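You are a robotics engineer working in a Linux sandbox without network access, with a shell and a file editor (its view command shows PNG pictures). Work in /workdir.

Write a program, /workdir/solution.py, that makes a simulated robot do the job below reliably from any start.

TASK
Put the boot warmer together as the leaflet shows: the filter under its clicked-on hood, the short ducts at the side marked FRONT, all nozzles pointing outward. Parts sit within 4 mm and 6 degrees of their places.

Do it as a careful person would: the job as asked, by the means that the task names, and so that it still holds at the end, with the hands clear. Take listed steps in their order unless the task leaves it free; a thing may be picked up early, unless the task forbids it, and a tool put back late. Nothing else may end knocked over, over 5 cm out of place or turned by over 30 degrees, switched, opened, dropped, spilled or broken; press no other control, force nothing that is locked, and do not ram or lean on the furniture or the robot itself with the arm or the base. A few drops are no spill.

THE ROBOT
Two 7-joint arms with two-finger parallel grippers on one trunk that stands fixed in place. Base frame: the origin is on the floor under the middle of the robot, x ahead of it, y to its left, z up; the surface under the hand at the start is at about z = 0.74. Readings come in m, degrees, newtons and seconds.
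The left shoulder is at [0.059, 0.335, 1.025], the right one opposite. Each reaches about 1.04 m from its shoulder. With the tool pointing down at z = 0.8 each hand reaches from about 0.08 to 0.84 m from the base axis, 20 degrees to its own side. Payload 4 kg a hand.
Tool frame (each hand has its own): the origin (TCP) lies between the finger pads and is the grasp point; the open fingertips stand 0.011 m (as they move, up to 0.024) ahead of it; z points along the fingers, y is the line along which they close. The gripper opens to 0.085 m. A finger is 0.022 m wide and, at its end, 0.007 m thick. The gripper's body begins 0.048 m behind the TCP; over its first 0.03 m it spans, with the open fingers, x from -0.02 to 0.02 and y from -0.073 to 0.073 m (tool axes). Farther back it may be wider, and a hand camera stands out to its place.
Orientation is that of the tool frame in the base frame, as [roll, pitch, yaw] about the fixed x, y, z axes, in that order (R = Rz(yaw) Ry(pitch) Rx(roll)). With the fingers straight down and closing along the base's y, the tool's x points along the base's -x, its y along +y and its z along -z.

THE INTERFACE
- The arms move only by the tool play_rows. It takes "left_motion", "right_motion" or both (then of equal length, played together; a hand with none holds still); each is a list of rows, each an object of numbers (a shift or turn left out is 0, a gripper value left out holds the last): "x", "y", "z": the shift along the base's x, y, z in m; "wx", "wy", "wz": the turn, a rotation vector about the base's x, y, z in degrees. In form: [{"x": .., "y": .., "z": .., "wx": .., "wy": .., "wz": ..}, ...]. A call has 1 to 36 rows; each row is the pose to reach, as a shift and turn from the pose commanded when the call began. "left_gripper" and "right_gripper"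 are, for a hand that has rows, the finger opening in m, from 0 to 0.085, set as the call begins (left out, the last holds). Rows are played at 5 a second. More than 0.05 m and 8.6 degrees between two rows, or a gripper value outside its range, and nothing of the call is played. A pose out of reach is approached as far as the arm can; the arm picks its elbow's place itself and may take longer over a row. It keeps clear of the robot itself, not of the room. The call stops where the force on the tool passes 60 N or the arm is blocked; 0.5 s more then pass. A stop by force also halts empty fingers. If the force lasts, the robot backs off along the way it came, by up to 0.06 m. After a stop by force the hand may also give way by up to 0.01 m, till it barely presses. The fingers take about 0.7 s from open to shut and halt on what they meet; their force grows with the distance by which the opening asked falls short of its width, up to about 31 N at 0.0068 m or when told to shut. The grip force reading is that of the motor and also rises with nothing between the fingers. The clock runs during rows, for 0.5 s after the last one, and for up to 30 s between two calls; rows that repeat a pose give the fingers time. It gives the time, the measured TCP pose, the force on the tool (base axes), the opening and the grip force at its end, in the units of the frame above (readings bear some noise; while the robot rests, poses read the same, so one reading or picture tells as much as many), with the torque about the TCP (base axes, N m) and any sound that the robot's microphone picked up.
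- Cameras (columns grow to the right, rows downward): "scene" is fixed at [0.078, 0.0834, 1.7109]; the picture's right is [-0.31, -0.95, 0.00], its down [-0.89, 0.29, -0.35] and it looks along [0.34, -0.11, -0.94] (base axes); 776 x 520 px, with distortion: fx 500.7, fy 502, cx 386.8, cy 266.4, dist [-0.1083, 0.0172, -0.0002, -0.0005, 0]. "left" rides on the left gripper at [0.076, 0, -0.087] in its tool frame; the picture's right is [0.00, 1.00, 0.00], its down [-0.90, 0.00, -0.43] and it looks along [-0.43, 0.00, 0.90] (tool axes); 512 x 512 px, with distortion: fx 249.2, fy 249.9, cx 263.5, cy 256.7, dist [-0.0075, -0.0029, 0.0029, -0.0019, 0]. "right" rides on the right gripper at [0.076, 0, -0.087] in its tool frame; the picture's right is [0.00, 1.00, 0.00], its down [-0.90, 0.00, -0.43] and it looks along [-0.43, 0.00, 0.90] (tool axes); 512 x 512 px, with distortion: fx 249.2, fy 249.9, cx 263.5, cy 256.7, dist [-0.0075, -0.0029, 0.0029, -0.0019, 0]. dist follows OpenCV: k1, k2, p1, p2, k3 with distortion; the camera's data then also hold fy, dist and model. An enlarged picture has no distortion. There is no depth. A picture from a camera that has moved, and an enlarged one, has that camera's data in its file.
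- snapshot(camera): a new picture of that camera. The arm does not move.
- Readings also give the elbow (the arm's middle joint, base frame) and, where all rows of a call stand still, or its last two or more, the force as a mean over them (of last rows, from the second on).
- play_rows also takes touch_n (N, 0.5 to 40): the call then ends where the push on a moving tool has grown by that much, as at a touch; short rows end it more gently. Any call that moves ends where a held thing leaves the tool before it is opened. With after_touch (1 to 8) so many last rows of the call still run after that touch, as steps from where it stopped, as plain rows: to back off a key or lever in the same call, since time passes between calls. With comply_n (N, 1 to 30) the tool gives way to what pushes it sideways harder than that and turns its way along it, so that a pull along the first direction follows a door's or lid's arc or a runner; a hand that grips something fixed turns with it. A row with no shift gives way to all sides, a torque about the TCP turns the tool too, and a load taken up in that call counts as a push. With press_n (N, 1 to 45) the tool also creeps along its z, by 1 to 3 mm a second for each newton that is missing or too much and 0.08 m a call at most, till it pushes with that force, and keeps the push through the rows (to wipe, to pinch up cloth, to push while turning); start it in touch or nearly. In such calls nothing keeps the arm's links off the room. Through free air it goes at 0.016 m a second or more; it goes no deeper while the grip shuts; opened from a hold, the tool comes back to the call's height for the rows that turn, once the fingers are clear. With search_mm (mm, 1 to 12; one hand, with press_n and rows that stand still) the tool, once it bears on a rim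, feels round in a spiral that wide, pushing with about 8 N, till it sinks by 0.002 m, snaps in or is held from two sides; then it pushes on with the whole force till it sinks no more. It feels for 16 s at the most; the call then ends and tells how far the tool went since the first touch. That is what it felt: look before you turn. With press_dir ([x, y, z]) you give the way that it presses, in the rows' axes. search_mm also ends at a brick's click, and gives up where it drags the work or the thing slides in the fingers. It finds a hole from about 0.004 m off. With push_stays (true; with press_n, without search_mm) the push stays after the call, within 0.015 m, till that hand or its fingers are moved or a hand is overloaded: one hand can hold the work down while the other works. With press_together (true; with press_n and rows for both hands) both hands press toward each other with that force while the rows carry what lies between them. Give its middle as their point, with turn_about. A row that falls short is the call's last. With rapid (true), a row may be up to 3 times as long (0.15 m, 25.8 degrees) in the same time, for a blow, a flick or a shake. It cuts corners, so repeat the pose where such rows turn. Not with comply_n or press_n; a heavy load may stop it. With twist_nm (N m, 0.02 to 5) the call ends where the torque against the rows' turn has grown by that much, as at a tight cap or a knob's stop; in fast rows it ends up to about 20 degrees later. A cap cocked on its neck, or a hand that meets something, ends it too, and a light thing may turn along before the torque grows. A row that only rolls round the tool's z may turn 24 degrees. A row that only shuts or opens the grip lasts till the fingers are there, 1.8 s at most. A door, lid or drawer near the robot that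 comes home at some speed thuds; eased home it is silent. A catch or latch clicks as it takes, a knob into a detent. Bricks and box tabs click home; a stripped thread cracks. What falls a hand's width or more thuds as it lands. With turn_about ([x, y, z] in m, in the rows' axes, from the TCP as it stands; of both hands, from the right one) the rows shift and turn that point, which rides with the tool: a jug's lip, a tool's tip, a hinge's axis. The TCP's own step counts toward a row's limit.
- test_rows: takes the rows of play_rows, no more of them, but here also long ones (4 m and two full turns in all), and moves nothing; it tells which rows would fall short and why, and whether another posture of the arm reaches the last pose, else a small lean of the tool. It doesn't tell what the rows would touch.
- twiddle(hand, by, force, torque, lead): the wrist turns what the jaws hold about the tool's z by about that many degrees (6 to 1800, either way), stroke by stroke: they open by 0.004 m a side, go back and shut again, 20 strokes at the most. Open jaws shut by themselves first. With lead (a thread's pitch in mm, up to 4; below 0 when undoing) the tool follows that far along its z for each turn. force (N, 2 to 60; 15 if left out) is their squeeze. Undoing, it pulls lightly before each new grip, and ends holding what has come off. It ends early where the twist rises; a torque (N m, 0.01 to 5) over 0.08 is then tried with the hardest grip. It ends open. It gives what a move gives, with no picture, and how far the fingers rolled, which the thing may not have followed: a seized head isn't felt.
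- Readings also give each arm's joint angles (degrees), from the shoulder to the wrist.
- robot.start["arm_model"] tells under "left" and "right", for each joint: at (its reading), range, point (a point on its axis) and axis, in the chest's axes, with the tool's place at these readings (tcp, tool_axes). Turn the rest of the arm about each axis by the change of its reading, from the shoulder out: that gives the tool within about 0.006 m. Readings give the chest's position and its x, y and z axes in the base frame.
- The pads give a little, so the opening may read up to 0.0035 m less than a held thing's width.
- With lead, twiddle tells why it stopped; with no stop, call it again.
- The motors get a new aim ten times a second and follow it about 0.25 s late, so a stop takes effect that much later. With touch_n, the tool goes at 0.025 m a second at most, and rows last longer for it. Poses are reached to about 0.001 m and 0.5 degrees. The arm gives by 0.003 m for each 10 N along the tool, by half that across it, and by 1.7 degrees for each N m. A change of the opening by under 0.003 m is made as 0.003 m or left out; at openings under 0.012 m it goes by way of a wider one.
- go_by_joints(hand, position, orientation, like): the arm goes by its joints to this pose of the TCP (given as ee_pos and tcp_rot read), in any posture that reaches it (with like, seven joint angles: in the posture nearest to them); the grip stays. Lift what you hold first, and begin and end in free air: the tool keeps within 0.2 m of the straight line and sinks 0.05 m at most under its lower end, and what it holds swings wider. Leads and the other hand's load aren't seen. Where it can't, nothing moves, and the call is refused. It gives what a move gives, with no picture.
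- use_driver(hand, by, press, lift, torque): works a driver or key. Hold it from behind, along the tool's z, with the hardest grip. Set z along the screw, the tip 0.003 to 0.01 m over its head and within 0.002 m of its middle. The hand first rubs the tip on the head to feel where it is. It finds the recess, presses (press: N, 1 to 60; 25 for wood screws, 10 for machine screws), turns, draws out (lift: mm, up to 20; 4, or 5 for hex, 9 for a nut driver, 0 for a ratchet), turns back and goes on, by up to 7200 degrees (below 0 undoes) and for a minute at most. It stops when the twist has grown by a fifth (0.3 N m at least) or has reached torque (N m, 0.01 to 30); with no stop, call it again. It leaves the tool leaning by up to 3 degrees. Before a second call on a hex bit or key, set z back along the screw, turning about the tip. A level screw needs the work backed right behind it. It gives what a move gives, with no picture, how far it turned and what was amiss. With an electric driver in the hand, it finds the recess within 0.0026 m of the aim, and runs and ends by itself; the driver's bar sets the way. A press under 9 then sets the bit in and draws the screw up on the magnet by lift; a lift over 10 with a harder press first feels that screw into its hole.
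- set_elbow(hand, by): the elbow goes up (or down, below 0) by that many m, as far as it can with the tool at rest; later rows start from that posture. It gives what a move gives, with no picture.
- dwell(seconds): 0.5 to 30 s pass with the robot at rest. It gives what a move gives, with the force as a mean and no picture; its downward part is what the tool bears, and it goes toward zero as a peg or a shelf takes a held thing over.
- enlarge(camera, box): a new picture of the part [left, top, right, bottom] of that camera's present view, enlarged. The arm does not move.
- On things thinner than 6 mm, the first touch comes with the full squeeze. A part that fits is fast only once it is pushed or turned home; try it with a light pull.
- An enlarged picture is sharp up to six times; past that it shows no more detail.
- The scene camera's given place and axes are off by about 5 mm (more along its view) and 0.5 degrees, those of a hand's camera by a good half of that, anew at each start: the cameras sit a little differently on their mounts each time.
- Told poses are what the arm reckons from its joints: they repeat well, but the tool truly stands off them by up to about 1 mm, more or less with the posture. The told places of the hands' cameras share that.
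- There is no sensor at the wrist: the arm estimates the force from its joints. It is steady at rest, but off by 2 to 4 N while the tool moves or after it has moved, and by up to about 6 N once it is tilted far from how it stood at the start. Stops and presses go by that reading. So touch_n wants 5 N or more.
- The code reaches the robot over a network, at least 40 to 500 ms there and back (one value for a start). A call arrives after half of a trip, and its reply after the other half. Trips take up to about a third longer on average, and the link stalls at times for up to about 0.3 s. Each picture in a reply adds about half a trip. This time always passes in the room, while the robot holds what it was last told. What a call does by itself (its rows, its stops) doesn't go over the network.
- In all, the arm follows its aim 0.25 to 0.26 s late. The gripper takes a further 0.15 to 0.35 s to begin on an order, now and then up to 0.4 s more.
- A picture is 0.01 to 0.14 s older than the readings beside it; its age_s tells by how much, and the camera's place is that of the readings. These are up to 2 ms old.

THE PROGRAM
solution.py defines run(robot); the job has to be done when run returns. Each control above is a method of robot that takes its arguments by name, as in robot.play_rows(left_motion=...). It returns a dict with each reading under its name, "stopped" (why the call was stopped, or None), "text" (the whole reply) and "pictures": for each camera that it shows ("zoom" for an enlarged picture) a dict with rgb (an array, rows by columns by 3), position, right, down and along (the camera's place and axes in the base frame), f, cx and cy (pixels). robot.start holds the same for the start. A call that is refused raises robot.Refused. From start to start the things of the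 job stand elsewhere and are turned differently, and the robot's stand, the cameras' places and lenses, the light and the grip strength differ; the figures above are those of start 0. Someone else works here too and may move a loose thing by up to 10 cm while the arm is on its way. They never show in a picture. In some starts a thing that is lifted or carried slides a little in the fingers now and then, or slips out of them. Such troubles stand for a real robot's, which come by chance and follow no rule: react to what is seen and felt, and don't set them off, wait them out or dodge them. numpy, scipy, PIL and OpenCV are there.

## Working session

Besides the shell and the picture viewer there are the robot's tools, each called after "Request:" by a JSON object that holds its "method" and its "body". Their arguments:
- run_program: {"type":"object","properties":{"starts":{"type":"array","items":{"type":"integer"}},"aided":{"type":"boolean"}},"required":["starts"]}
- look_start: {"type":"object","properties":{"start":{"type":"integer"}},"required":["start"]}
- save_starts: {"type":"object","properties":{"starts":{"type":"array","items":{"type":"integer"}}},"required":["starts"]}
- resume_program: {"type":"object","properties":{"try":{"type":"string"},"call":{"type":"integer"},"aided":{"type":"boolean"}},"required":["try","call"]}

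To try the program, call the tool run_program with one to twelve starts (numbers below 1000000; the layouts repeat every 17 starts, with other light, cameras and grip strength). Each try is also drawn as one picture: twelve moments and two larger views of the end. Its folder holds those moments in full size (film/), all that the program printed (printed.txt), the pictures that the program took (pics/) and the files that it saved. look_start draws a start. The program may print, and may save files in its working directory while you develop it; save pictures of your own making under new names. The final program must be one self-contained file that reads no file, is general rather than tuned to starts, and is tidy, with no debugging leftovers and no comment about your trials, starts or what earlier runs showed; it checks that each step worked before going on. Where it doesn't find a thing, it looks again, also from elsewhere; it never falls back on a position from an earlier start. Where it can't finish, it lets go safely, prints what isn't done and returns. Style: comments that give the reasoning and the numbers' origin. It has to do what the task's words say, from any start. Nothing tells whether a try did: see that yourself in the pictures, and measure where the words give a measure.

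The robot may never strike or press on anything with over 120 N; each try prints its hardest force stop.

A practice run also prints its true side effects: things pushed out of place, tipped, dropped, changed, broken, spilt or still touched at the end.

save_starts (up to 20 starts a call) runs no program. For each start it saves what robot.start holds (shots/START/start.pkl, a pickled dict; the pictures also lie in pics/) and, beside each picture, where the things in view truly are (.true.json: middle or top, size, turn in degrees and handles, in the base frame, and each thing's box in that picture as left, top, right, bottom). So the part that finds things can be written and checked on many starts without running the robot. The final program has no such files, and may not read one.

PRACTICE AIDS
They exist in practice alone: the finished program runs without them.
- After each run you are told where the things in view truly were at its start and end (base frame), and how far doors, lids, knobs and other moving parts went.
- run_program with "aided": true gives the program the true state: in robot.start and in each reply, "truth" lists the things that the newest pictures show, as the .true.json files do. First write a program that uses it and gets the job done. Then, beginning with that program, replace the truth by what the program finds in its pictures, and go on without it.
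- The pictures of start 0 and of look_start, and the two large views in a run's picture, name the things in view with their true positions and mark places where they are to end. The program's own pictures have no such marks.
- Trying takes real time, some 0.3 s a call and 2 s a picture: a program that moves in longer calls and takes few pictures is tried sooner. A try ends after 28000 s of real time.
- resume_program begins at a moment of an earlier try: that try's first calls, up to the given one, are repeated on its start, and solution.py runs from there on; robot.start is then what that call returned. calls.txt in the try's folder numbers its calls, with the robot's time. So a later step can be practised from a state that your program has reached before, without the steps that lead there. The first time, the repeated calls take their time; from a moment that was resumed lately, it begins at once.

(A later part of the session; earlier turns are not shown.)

View /tmp/m0.png

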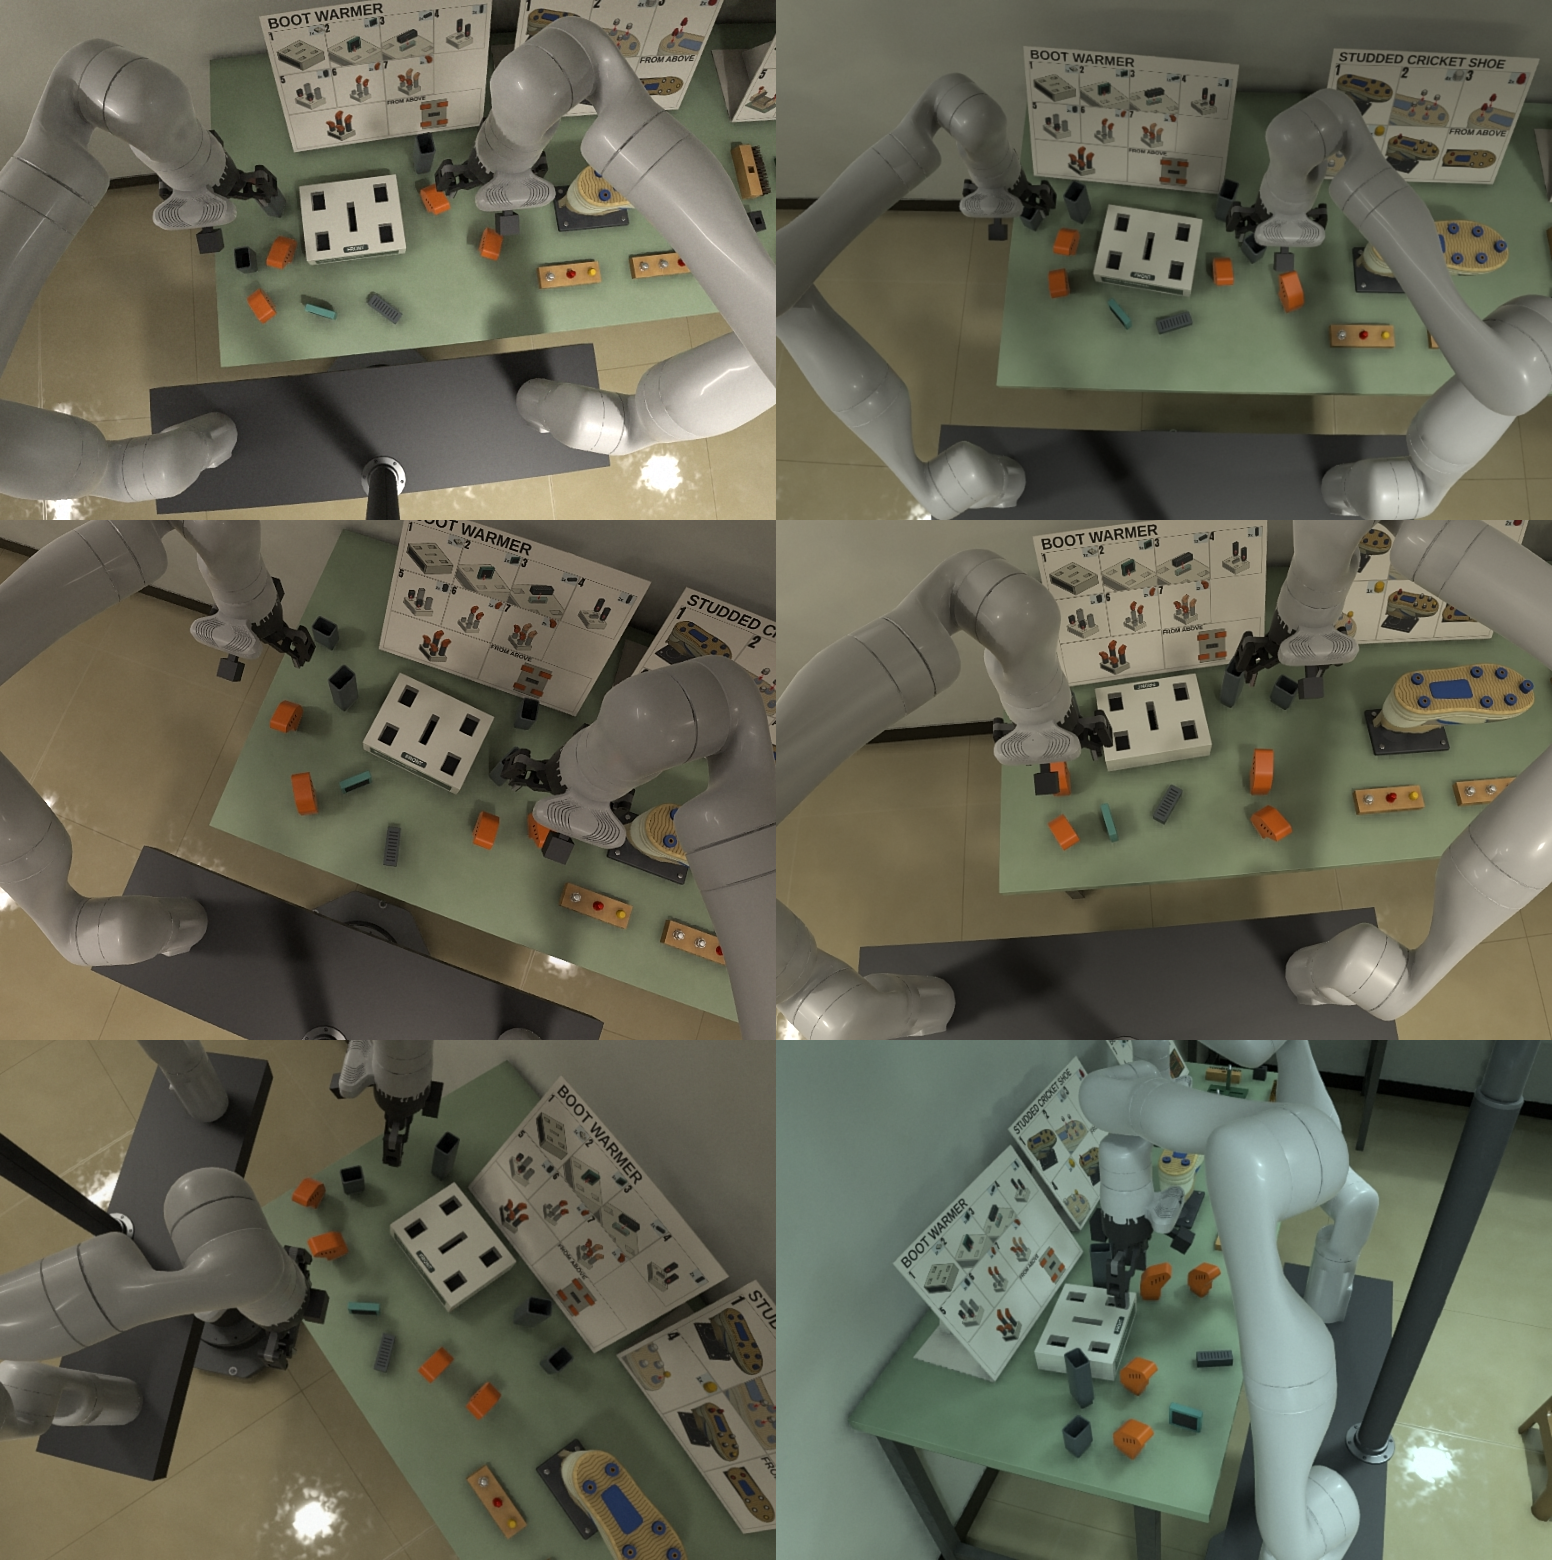

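View /tmp/m1.png

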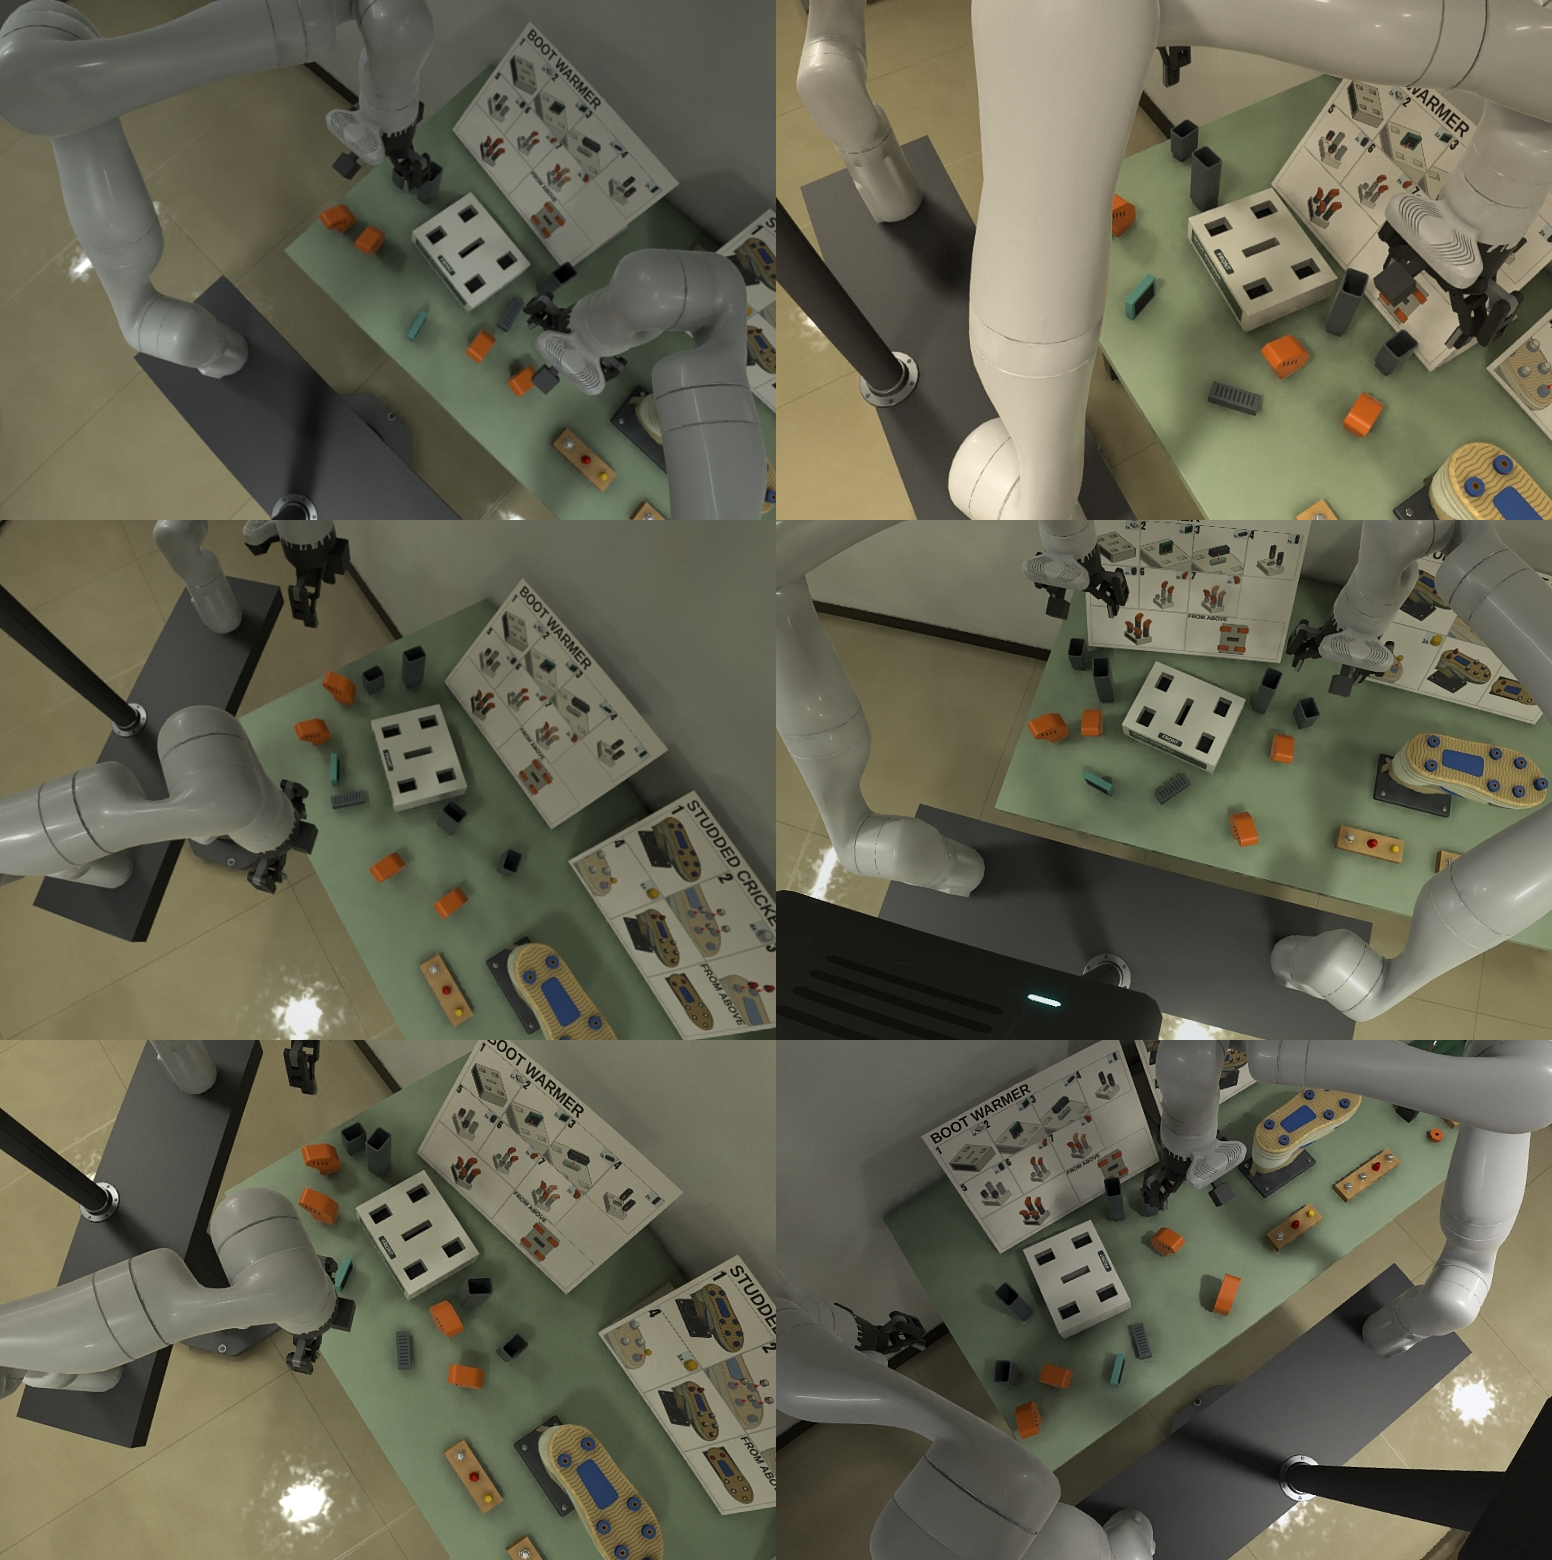

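View /tmp/m2.png

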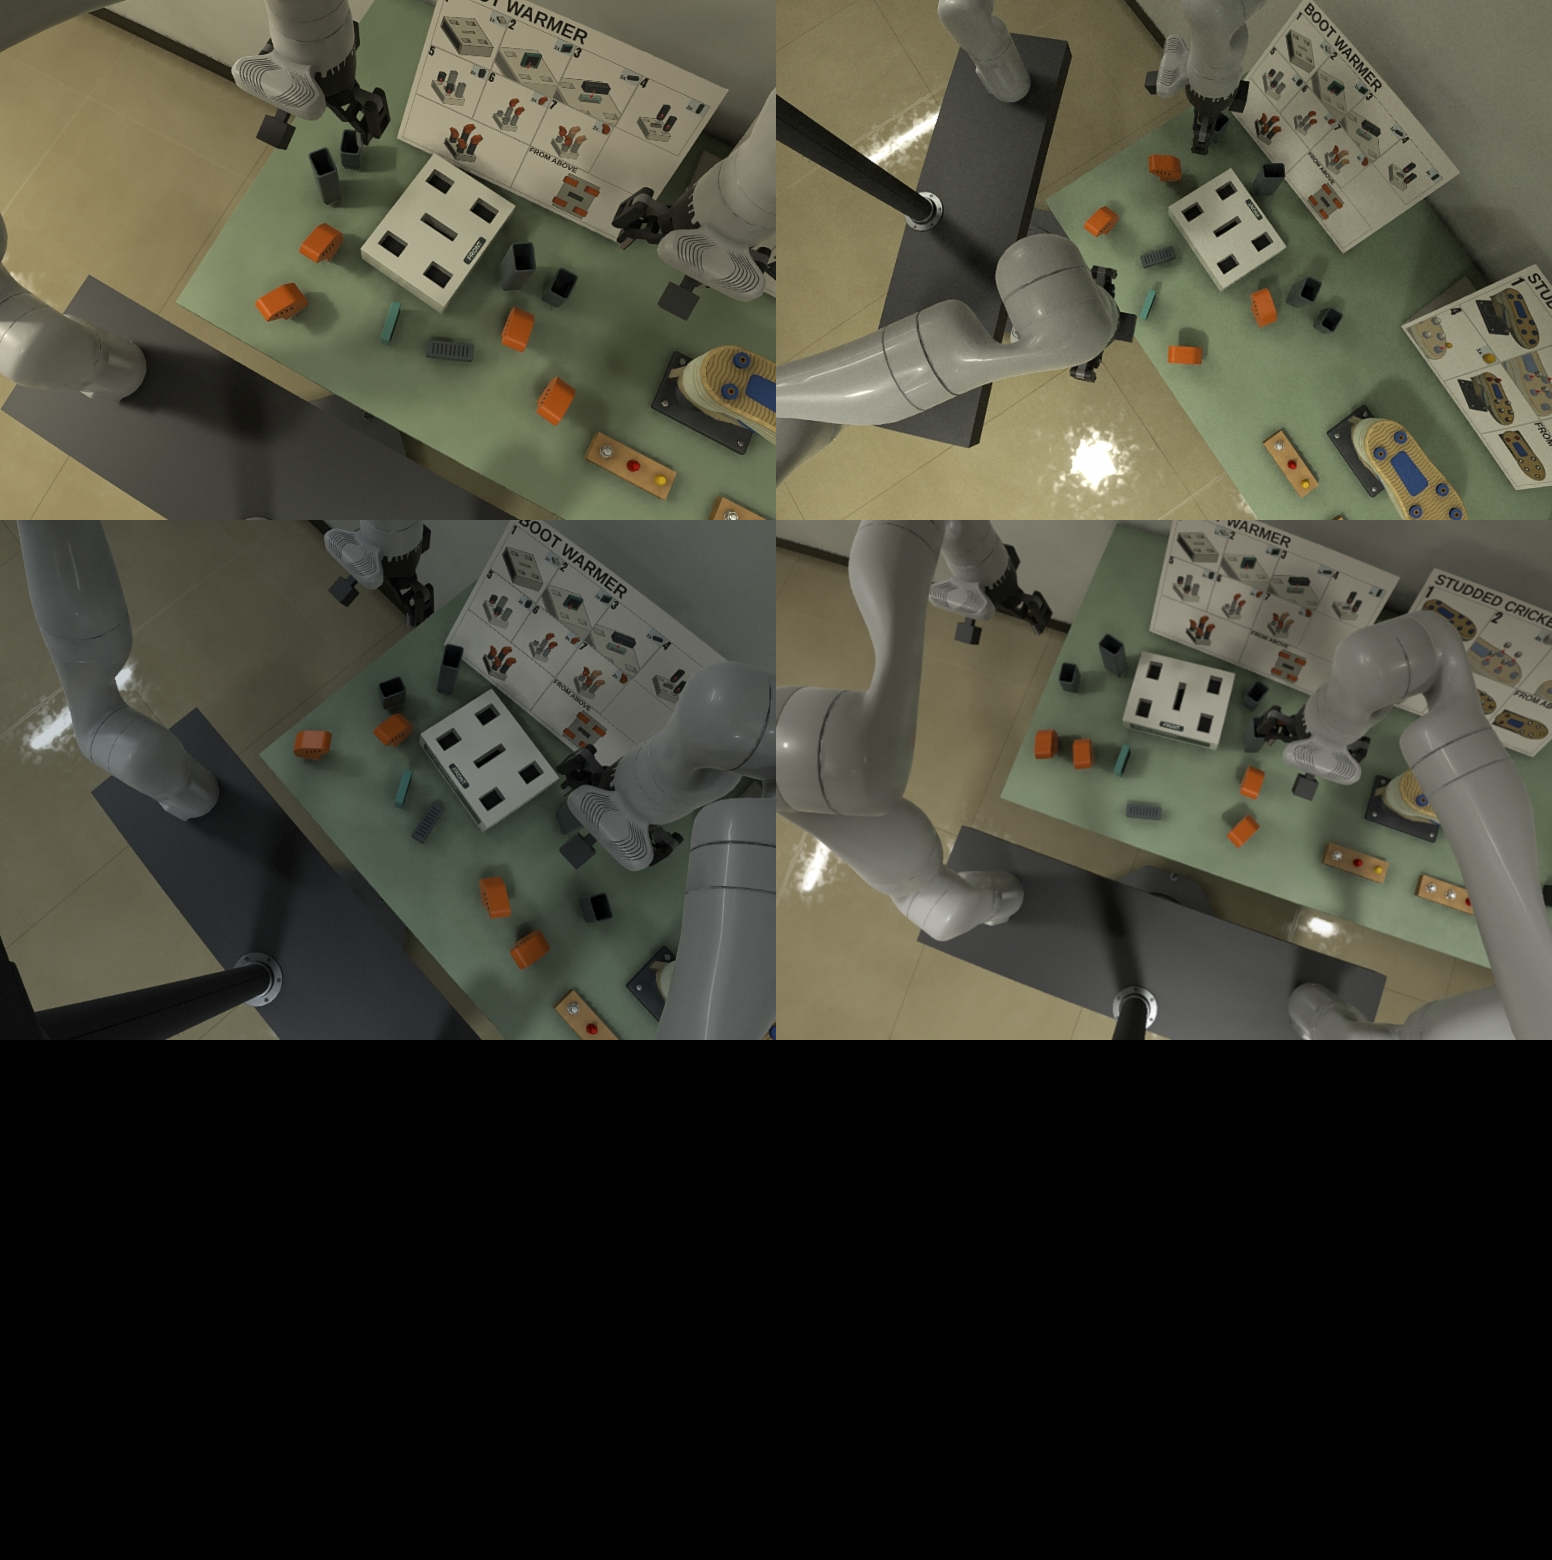

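```bash
cd /workdir; cat > solution.py <<'EOF'
import numpy as np
def run(robot):
    # leaflet of start 2
    for box in ([245,45,465,195],[245,60,355,140],[350,65,460,145],[245,110,355,195],[345,120,455,200],[310,195,435,300],[260,200,380,330]):
        r=robot.enlarge(camera="scene", box=box)
        print(r['text'], r['pictures']['zoom']['rgb'].shape, {k:v for k,v in r['pictures']['zoom'].items() if k!='rgb'})
EOF
```

```text
(no output)
```

Request:
{"method": "run_program", "body": {"starts": [2]}}

```text
start 2: the program ran to its end; ended at 2 s after 7 calls; force stops 0; side effects: none; picture: runs/002_start2/film.png
truly, at the start (base frame, m): boot warmer base middle [0.528, 0.06, 0.768], turned -99.0 degrees; long air duct middle [0.617, 0.21, 0.8], turned -116.0 degrees; orange nozzle middle [0.532, 0.23, 0.784], turned -99.0 degrees; long air duct middle [0.628, -0.099, 0.8], turned -110.0 degrees; orange nozzle middle [0.475, -0.092, 0.784], turned -86.0 degrees; short air duct middle [0.599, 0.31, 0.773], turned -116.0 degrees; orange nozzle middle [0.443, 0.238, 0.784], turned -78.0 degrees; short air duct middle [0.535, -0.157, 0.773], turned -53.0 degrees; orange nozzle middle [0.441, -0.228, 0.784], turned 110.0 degrees; charcoal filter middle [0.392, 0.115, 0.765], turned 131.0 degrees; filter hood middle [0.379, 0.005, 0.75], turned 18.0 degrees; boot warmer leaflet middle [0.787, 0.105, 0.873], turned -95.0 degrees; silver stud middle [0.359, -0.335, 0.762], turned -90.0 degrees; red heel stud middle [0.359, -0.38, 0.765], turned -90.0 degrees; short stud block middle [0.359, -0.38, 0.749], turned -90.0 degrees; yellow toe cleat middle [0.359, -0.425, 0.762], turned -90.0 degrees
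truly, at the end (base frame, m): boot warmer base middle [0.528, 0.06, 0.768], turned -99.0 degrees; long air duct middle [0.617, 0.21, 0.8], turned -116.0 degrees; orange nozzle middle [0.532, 0.23, 0.784], turned -99.0 degrees; long air duct middle [0.628, -0.099, 0.8], turned -110.0 degrees; orange nozzle middle [0.475, -0.092, 0.784], turned -86.0 degrees; short air duct middle [0.599, 0.31, 0.773], turned -116.0 degrees; orange nozzle middle [0.443, 0.238, 0.784], turned -78.0 degrees; short air duct middle [0.535, -0.157, 0.773], turned -53.0 degrees; orange nozzle middle [0.441, -0.228, 0.784], turned 110.0 degrees; charcoal filter middle [0.392, 0.115, 0.765], turned 131.0 degrees; filter hood middle [0.379, 0.005, 0.75], turned 18.0 degrees; boot warmer leaflet middle [0.787, 0.105, 0.873], turned -95.0 degrees; silver stud middle [0.359, -0.335, 0.762], turned -90.0 degrees; red heel stud middle [0.359, -0.38, 0.765], turned -90.0 degrees; short stud block middle [0.359, -0.38, 0.749], turned -90.0 degrees; yellow toe cleat middle [0.359, -0.425, 0.762], turned -90.0 degrees
3.38 times; it has an f, cx and cy of its own (519, 776, 3) {'position': array([0.0546, 0.0157, 2.0363]), 'right': array([ 0.0143, -0.9999,  0.    ]), 'down': array([-0.9441, -0.0135, -0.3293]), 'along': array([ 0.3293,  0.0047, -0.9442]), 'f': 2186.3, 'cx': 497.7, 'cy': 760.7, 'age_s': 0.049}
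6.29 times; it has an f, cx and cy of its own (519, 776, 3) {'position': array([0.0546, 0.0157, 2.0363]), 'right': array([ 0.0143, -0.9999,  0.    ]), 'down': array([-0.9441, -0.0135, -0.3293]), 'along': array([ 0.3293,  0.0047, -0.9442]), 'f': 4065.7, 'cx': 941.9, 'cy': 1316.3, 'age_s': 0.028}
6.35 times; it has an f, cx and cy of its own (519, 776, 3) {'position': array([0.0546, 0.0157, 2.0363]), 'right': array([ 0.0143, -0.9999,  0.    ]), 'down': array([-0.9441, -0.0135, -0.3293]), 'along': array([ 0.3293,  0.0047, -0.9442]), 'f': 4104.9, 'cx': 270.5, 'cy': 1291.6, 'age_s': 0.032}
6.01 times; it has an f, cx and cy of its own (519, 776, 3) {'position': array([0.0546, 0.0157, 2.0363]), 'right': array([ 0.0143, -0.9999,  0.    ]), 'down': array([-0.9441, -0.0135, -0.3293]), 'along': array([ 0.3293,  0.0047, -0.9442]), 'f': 3879.9, 'cx': 914.3, 'cy': 947.6, 'age_s': 0.045}
6.44 times; it has an f, cx and cy of its own (519, 776, 3) {'position': array([0.0546, 0.0157, 2.0363]), 'right': array([ 0.0143, -0.9999,  0.    ]), 'down': array([-0.9441, -0.0135, -0.3293]), 'along': array([ 0.3293,  0.0047, -0.9442]), 'f': 4158.5, 'cx': 302.3, 'cy': 946.2, 'age_s': 0.025}
4.95 times; it has an f, cx and cy of its own (519, 776, 3) {'position': array([0.0546, 0.0157, 2.0363]), 'right': array([ 0.0143, -0.9999,  0.    ]), 'down': array([-0.9441, -0.0135, -0.3293]), 'along': array([ 0.3293,  0.0047, -0.9442]), 'f': 3198.0, 'cx': 459.0, 'cy': 353.3, 'age_s': 0.038}
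3.99 times; it has an f, cx and cy of its own (519, 776, 3) {'position': array([0.0546, 0.0157, 2.0363]), 'right': array([ 0.0143, -0.9999,  0.    ]), 'down': array([-0.9441, -0.0135, -0.3293]), 'along': array([ 0.3293,  0.0047, -0.9442]), 'f': 2575.2, 'cx': 655.3, 'cy': 265.2, 'age_s': 0.052}
```

```bash
cd /workdir; ls -R runs/002_start2 | head -40; python3 -c "
from PIL import Image
import glob
f=sorted(glob.glob('runs/002_start2/pics/*zoom*.png'));print(f)
W=Image.new('RGB',(776*2,520*3))
for k,i in enumerate(f[1:7]):
    W.paste(Image.open(i),((k%2)*776,(k//2)*520))
W.save('/tmp/m.png')"
```

```text
runs/002_start2:
calls.txt
film
film.png
pics
printed.txt
solution.py

runs/002_start2/film:
00_0s.png
01_0s.png
02_0s.png
03_0s.png
04_0s.png
05_0s.png
06_2s.png
07_2s.png
08_2s.png
09_2s.png
10_2s.png
11_2s.png

runs/002_start2/pics:
000_left.json
000_left.png
000_right.json
000_right.png
000_scene.json
000_scene.png
001_zoom.json
001_zoom.png
002_zoom.json
002_zoom.png
003_zoom.json
003_zoom.png
004_zoom.json
004_zoom.png
005_zoom.json
005_zoom.png
006_zoom.json
['runs/002_start2/pics/001_zoom.png', 'runs/002_start2/pics/002_zoom.png', 'runs/002_start2/pics/003_zoom.png', 'runs/002_start2/pics/004_zoom.png', 'runs/002_start2/pics/005_zoom.png', 'runs/002_start2/pics/006_zoom.png', 'runs/002_start2/pics/007_zoom.png']
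```

View /tmp/m.png

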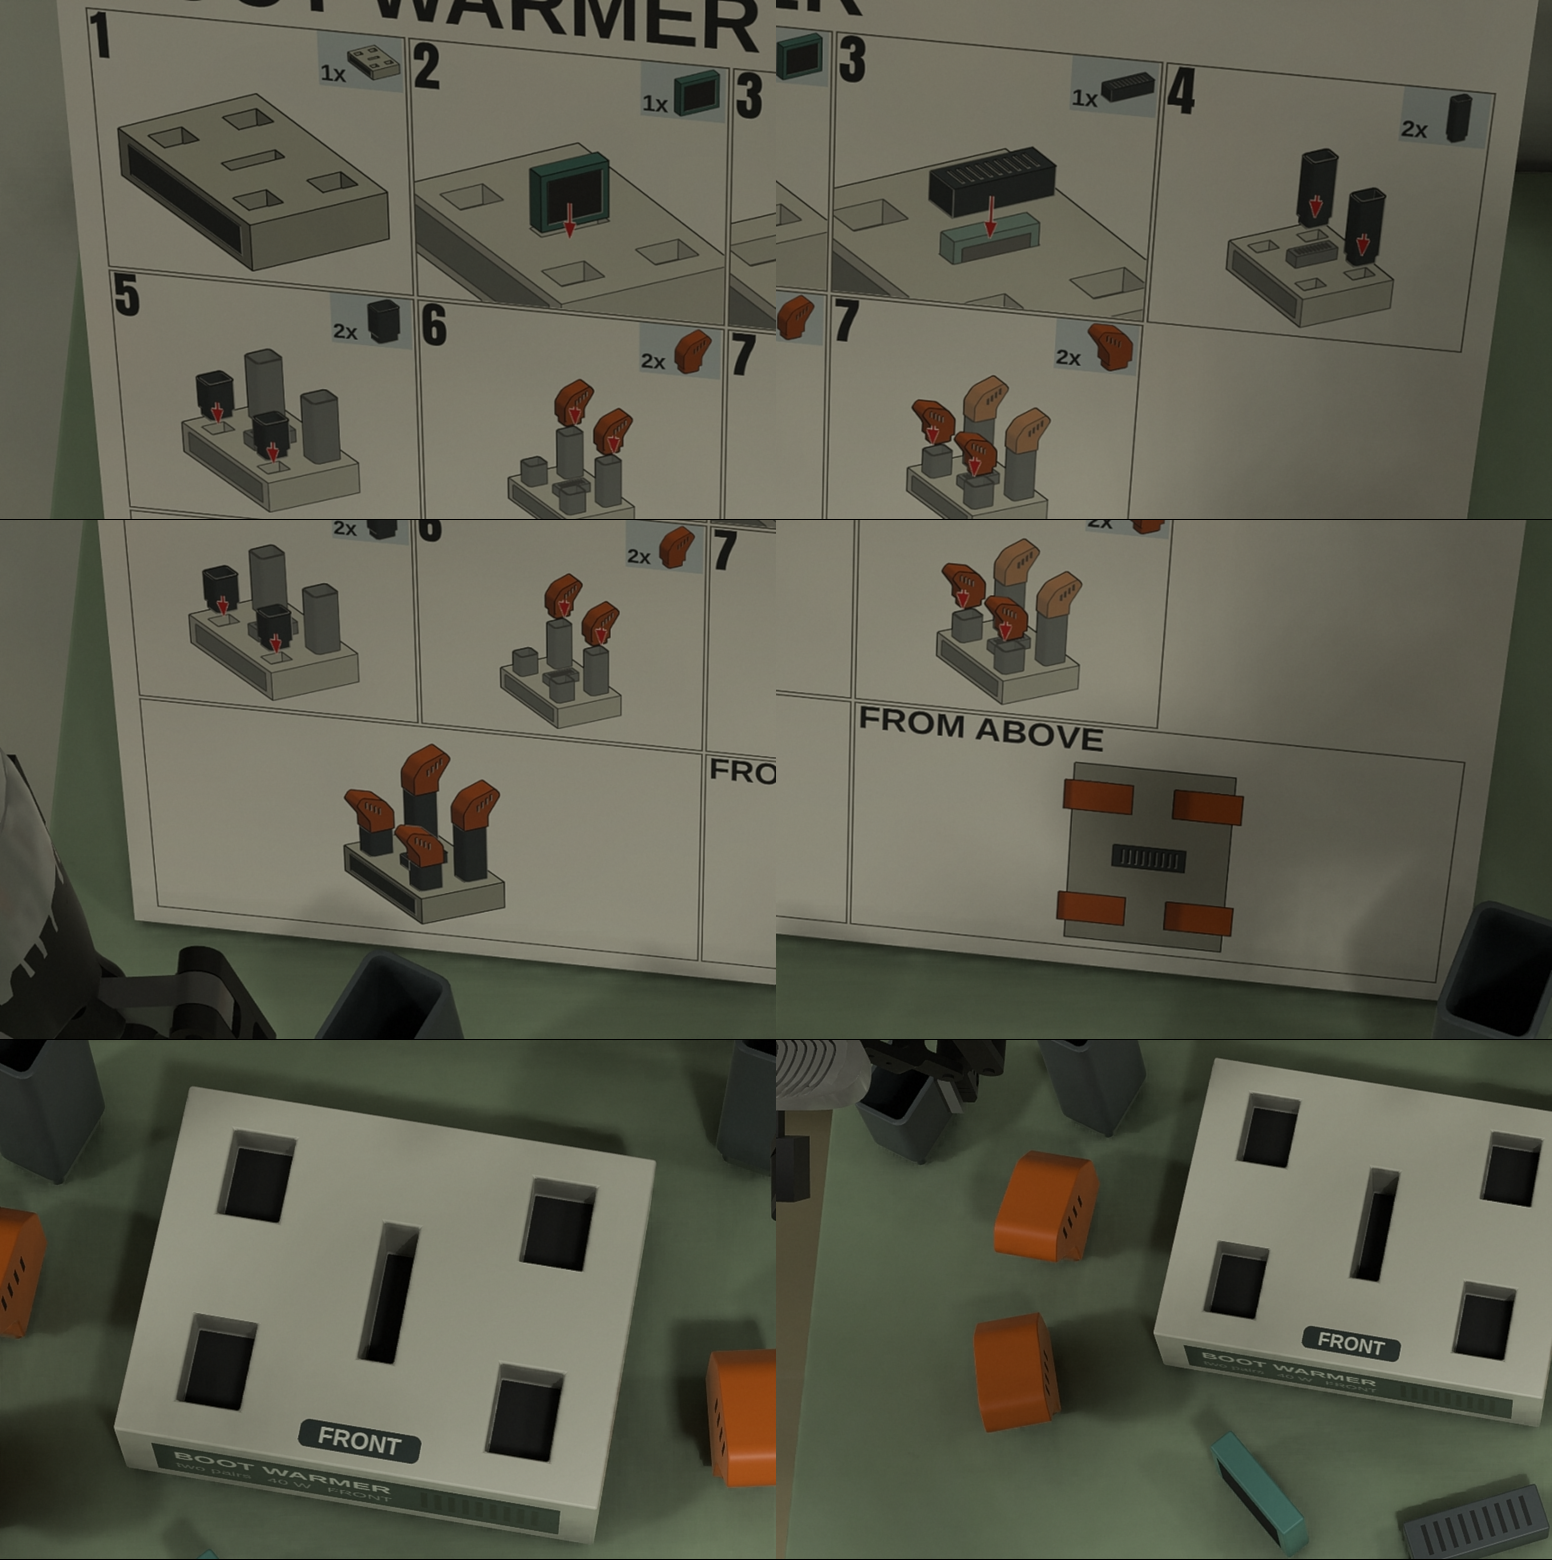

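View /workdir/runs/002_start2/film.png

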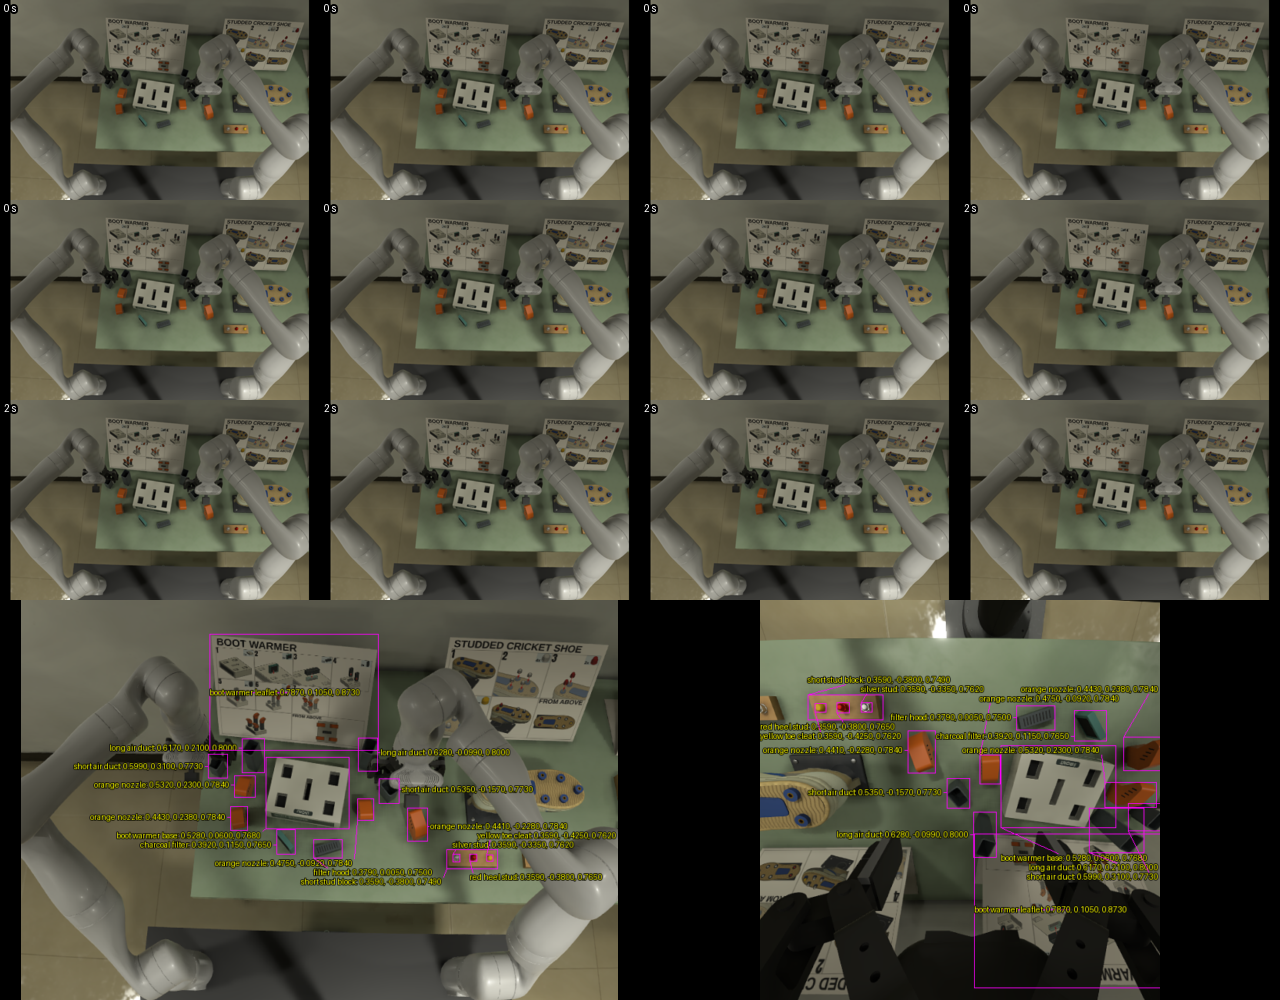

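```bash
cd /workdir; python3 -c "
import pickle, json
import numpy as np
for i in range(17):
    s=pickle.load(open(f'shots/{i}/start.pkl','rb'))
    p=s['pictures']
    print(i,s['left_ee_pos'],s['left_tcp_rot'],s['right_ee_pos'],s['right_tcp_rot'],s['chest position'],p['scene']['position'],p['scene']['f'],p['scene']['rgb'].shape,p['left']['f'],p['left']['cx'],p['left']['dist'],p['left']['model'],p['left']['rgb'].shape, p['scene']['model'])
    print('     ',s['left_joint angles'],s['right_joint angles'], np.round(p['left']['position']-s['left_ee_pos'],4))
"; cat runs/002_start2/calls.txt
```

```text
0 [0.4876, 0.2396, 1.0574] [180.0, 0.0, -179.9] [0.4392, -0.1358, 1.0563] [180.0, 0.0, 180.0] [-0.0001, -0.0001, 1.0248] [0.078  0.0834 1.7109] 500.7 (520, 776, 3) 249.2 263.5 [-0.0075 -0.0029  0.0029 -0.0019  0.    ] radial (512, 512, 3) radial
      [-16.1, 22.8, -41.9, 81.9, 15.2, 81.0, 154.0] [1.3, 20.1, -36.6, 84.3, 12.0, 79.6, 141.6] [-0.0768  0.0001  0.0858]
1 [0.4279, 0.1682, 1.0849] [180.0, 0.0, 180.0] [0.4157, -0.1951, 1.0705] [179.9, -0.1, 180.0] [-0.0, 0.0001, 1.0249] [ 0.2014 -0.0271  1.7589] 495.0 (520, 776, 3) 249.2 263.5 [-0.0075 -0.0029  0.0029 -0.0019  0.    ] radial (512, 512, 3) radial
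      [-4.2, 15.9, -37.5, 84.1, 9.7, 83.2, 146.7] [-18.0, 15.5, -50.0, 89.8, 11.8, 80.3, 146.9] [-0.0765  0.0002  0.0857]
2 [0.5019, 0.2799, 1.0221] [-179.8, -0.1, 179.8] [0.4376, -0.1407, 1.0971] [-180.0, 0.0, -180.0] [-0.0001, -0.0001, 1.0247] [0.0546 0.0157 2.0363] 646.0 (520, 776, 3) 249.2 263.5 [-0.0075 -0.0029  0.0029 -0.0019  0.    ] radial (512, 512, 3) radial
      [-35.5, 40.7, -78.2, 84.8, 39.5, 86.2, 138.1] [4.0, 17.8, -31.9, 78.6, 9.3, 86.2, 144.7] [-0.0765  0.0007  0.0859]
3 [0.5184, 0.2834, 1.0121] [-180.0, 0.0, 180.0] [0.4318, -0.159, 1.0946] [180.0, 0.1, -180.0] [-0.0001, -0.0, 1.0248] [ 0.2326 -0.0107  1.7666] 538.0 (520, 776, 3) 249.2 263.5 [-0.0075 -0.0029  0.0029 -0.0019  0.    ] radial (512, 512, 3) radial
      [-25.1, 30.5, -50.2, 83.5, 23.6, 77.0, 153.5] [-7.6, 18.2, -45.2, 81.2, 12.9, 85.7, 142.8] [-0.0766  0.0003  0.0857]
4 [0.374, 0.0415, 1.0355] [-179.9, 0.0, -179.9] [0.4671, -0.2779, 1.0446] [-180.0, 0.0, 180.0] [0.0, -0.0001, 1.0248] [ 0.064  -0.0764  1.706 ] 539.8 (520, 776, 3) 249.2 263.5 [-0.0075 -0.0029  0.0029 -0.0019  0.    ] radial (512, 512, 3) radial
      [38.5, 17.2, -5.3, 88.1, 1.5, 74.8, 136.0] [-40.0, 36.1, -82.0, 88.2, 35.8, 86.7, 137.5] [-0.0768  0.0004  0.0858]
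5 [0.5187, 0.1619, 1.0349] [180.0, 0.0, -180.0] [0.4351, -0.1489, 1.0724] [180.0, 0.1, 180.0] [0.0001, 0.0001, 1.0247] [ 0.5801 -0.2565  1.7539] 522.8 (520, 776, 3) 249.2 263.5 [-0.0075 -0.0029  0.0029 -0.0019  0.    ] radial (512, 512, 3) radial
      [-2.5, 30.2, -38.6, 74.8, 18.5, 81.2, 144.9] [-2.4, 18.7, -39.4, 83.6, 11.8, 81.9, 142.9] [-0.0768  0.0003  0.0857]
6 [0.3755, 0.0243, 1.0482] [180.0, 0.0, -180.0] [0.4693, -0.4142, 1.0127] [-179.9, 0.2, -179.7] [0.0, -0.0002, 1.0247] [0.1282 0.7323 1.7133] 646.0 (520, 776, 3) 249.2 263.5 [-0.0075 -0.0029  0.0029 -0.0019  0.    ] radial (512, 512, 3) radial
      [40.5, 18.5, -4.9, 83.7, 1.6, 77.8, 134.5] [37.7, 31.6, 78.5, 94.6, -31.5, 79.9, -134.9] [-0.0769 -0.0001  0.0857]
7 [0.4728, 0.2683, 1.0643] [-180.0, 0.0, 180.0] [0.4477, -0.1036, 1.0405] [-179.9, 0.0, -179.9] [-0.0001, -0.0, 1.025] [0.1982 0.005  1.7449] 490.6 (520, 776, 3) 249.2 263.5 [-0.0075 -0.0029  0.0029 -0.0019  0.    ] radial (512, 512, 3) radial
      [-29.0, 23.4, -55.7, 84.4, 19.3, 82.4, 152.9] [8.7, 23.1, -32.2, 82.3, 12.4, 78.2, 138.7] [-0.0768  0.0002  0.0858]
8 [0.4522, 0.0839, 1.0504] [180.0, 0.0, 180.0] [0.4854, -0.3966, 1.0645] [-180.0, 0.1, 180.0] [-0.0002, 0.0001, 1.0246] [ 0.0934 -0.5424  1.6115] 646.0 (520, 776, 3) 249.2 263.5 [-0.0075 -0.0029  0.0029 -0.0019  0.    ] radial (512, 512, 3) radial
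      [18.1, 23.0, -21.2, 78.3, 8.3, 80.1, 140.7] [28.2, 21.5, 54.8, 84.6, -17.6, 82.9, -153.2] [-0.0772  0.0001  0.0858]
9 [0.4284, 0.1676, 1.1067] [180.0, 0.0, 180.0] [0.4987, -0.2154, 1.0536] [180.0, 0.0, 179.8] [-0.0002, 0.0, 1.0248] [ 0.6714 -0.2983  1.7098] 463.6 (520, 776, 3) 249.2 263.5 [-0.0075 -0.0029  0.0029 -0.0019  0.    ] radial (512, 512, 3) radial
      [-5.1, 15.9, -39.3, 80.5, 10.0, 87.1, 146.5] [-21.0, 31.3, -60.8, 79.0, 27.1, 85.1, 141.5] [-0.0766  0.0003  0.0859]
10 [0.515, 0.1741, 1.0152] [-180.0, -0.1, -179.9] [0.4934, -0.2282, 1.0212] [-180.0, 0.1, -180.0] [0.0001, 0.0, 1.0248] [ 0.0553 -0.0702  1.714 ] 507.4 (520, 776, 3) 249.2 263.5 [-0.0075 -0.0029  0.0029 -0.0019  0.    ] radial (512, 512, 3) radial
      [-9.5, 32.8, -48.8, 78.9, 24.4, 79.2, 140.7] [-25.1, 33.1, -64.0, 85.2, 29.9, 80.2, 139.7] [-0.0769  0.0001  0.0857]
11 [0.4309, 0.1595, 1.1073] [179.9, 0.1, -180.0] [0.5101, -0.1865, 1.0303] [180.0, 0.0, 180.0] [0.0, -0.0001, 1.0247] [ 0.6245 -0.2767  1.7189] 512.5 (520, 776, 3) 249.2 263.5 [-0.0075 -0.0029  0.0029 -0.0019  0.    ] radial (512, 512, 3) radial
      [8.4, 14.3, -21.6, 79.8, 5.3, 86.9, 150.3] [-11.8, 31.3, -50.0, 78.6, 23.7, 80.9, 142.3] [-0.0769  0.0002  0.0857]
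12 [0.4724, 0.4324, 1.0736] [180.0, 0.0, 180.0] [0.4527, -0.0821, 1.0447] [180.0, 0.1, 180.0] [-0.0002, 0.0001, 1.0248] [0.1374 0.1877 1.7801] 512.2 (520, 776, 3) 249.2 263.5 [-0.0075 -0.0029  0.0029 -0.0019  0.    ] radial (512, 512, 3) radial
      [8.6, 16.6, 31.3, 83.7, -8.6, 82.1, -157.1] [19.4, 23.1, -19.5, 79.0, 7.7, 79.1, 141.1] [-0.0768  0.0006  0.0856]
13 [0.4407, 0.131, 1.0884] [-180.0, 0.0, -179.9] [0.472, -0.2696, 1.0864] [180.0, 0.0, -180.0] [-0.0001, -0.0002, 1.0247] [ 0.1504 -0.1071  1.7421] 646.0 (520, 776, 3) 249.2 263.5 [-0.0075 -0.0029  0.0029 -0.0019  0.    ] radial (512, 512, 3) radial
      [2.8, 19.7, -36.0, 78.6, 11.5, 85.3, 141.8] [-37.3, 34.1, -81.4, 80.9, 33.7, 92.8, 139.5] [-0.0769  0.0003  0.0853]
14 [0.5131, 0.1786, 1.0156] [-179.9, 0.0, -179.9] [0.4223, -0.1826, 1.0905] [179.9, 0.1, 179.9] [-0.0, 0.0003, 1.0248] [ 0.5088 -0.2056  1.7802] 507.8 (520, 776, 3) 249.2 263.5 [-0.0075 -0.0029  0.0029 -0.0019  0.    ] radial (512, 512, 3) radial
      [-6.4, 30.0, -40.8, 79.7, 19.5, 77.4, 145.1] [-17.0, 17.3, -53.1, 85.0, 13.8, 84.4, 143.7] [-0.0768  0.0005  0.0858]
15 [0.4773, 0.26, 1.0184] [180.0, 0.0, 180.0] [0.4347, -0.153, 1.102] [180.0, 0.2, 179.9] [-0.0002, -0.0, 1.0249] [ 0.1736 -0.0892  1.7579] 579.0 (520, 776, 3) 249.2 263.5 [-0.0075 -0.0029  0.0029 -0.0019  0.    ] radial (512, 512, 3) radial
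      [-19.2, 22.1, -40.7, 90.1, 14.9, 73.3, 156.2] [0.9, 16.7, -33.8, 79.4, 9.3, 86.5, 145.8] [-0.0768  0.0004  0.0855]
16 [0.5028, 0.3913, 1.0462] [-180.0, 0.0, -180.0] [0.4498, -0.0961, 1.0526] [-180.0, 0.0, 180.0] [-0.0001, 0.0001, 1.0247] [0.2115 0.0356 1.7646] 495.3 (520, 776, 3) 249.2 263.5 [-0.0075 -0.0029  0.0029 -0.0019  0.    ] radial (512, 512, 3) radial
      [14.5, 20.7, 32.9, 83.6, -11.3, 78.9, -161.1] [14.5, 22.2, -24.5, 79.7, 9.2, 80.0, 141.0] [-0.0769  0.0004  0.0859]
1 0.1 s enlarge
2 0.4 s enlarge
3 0.7 s enlarge
4 0.9 s enlarge
5 1.2 s enlarge
6 1.5 s enlarge
7 1.8 s enlarge
```

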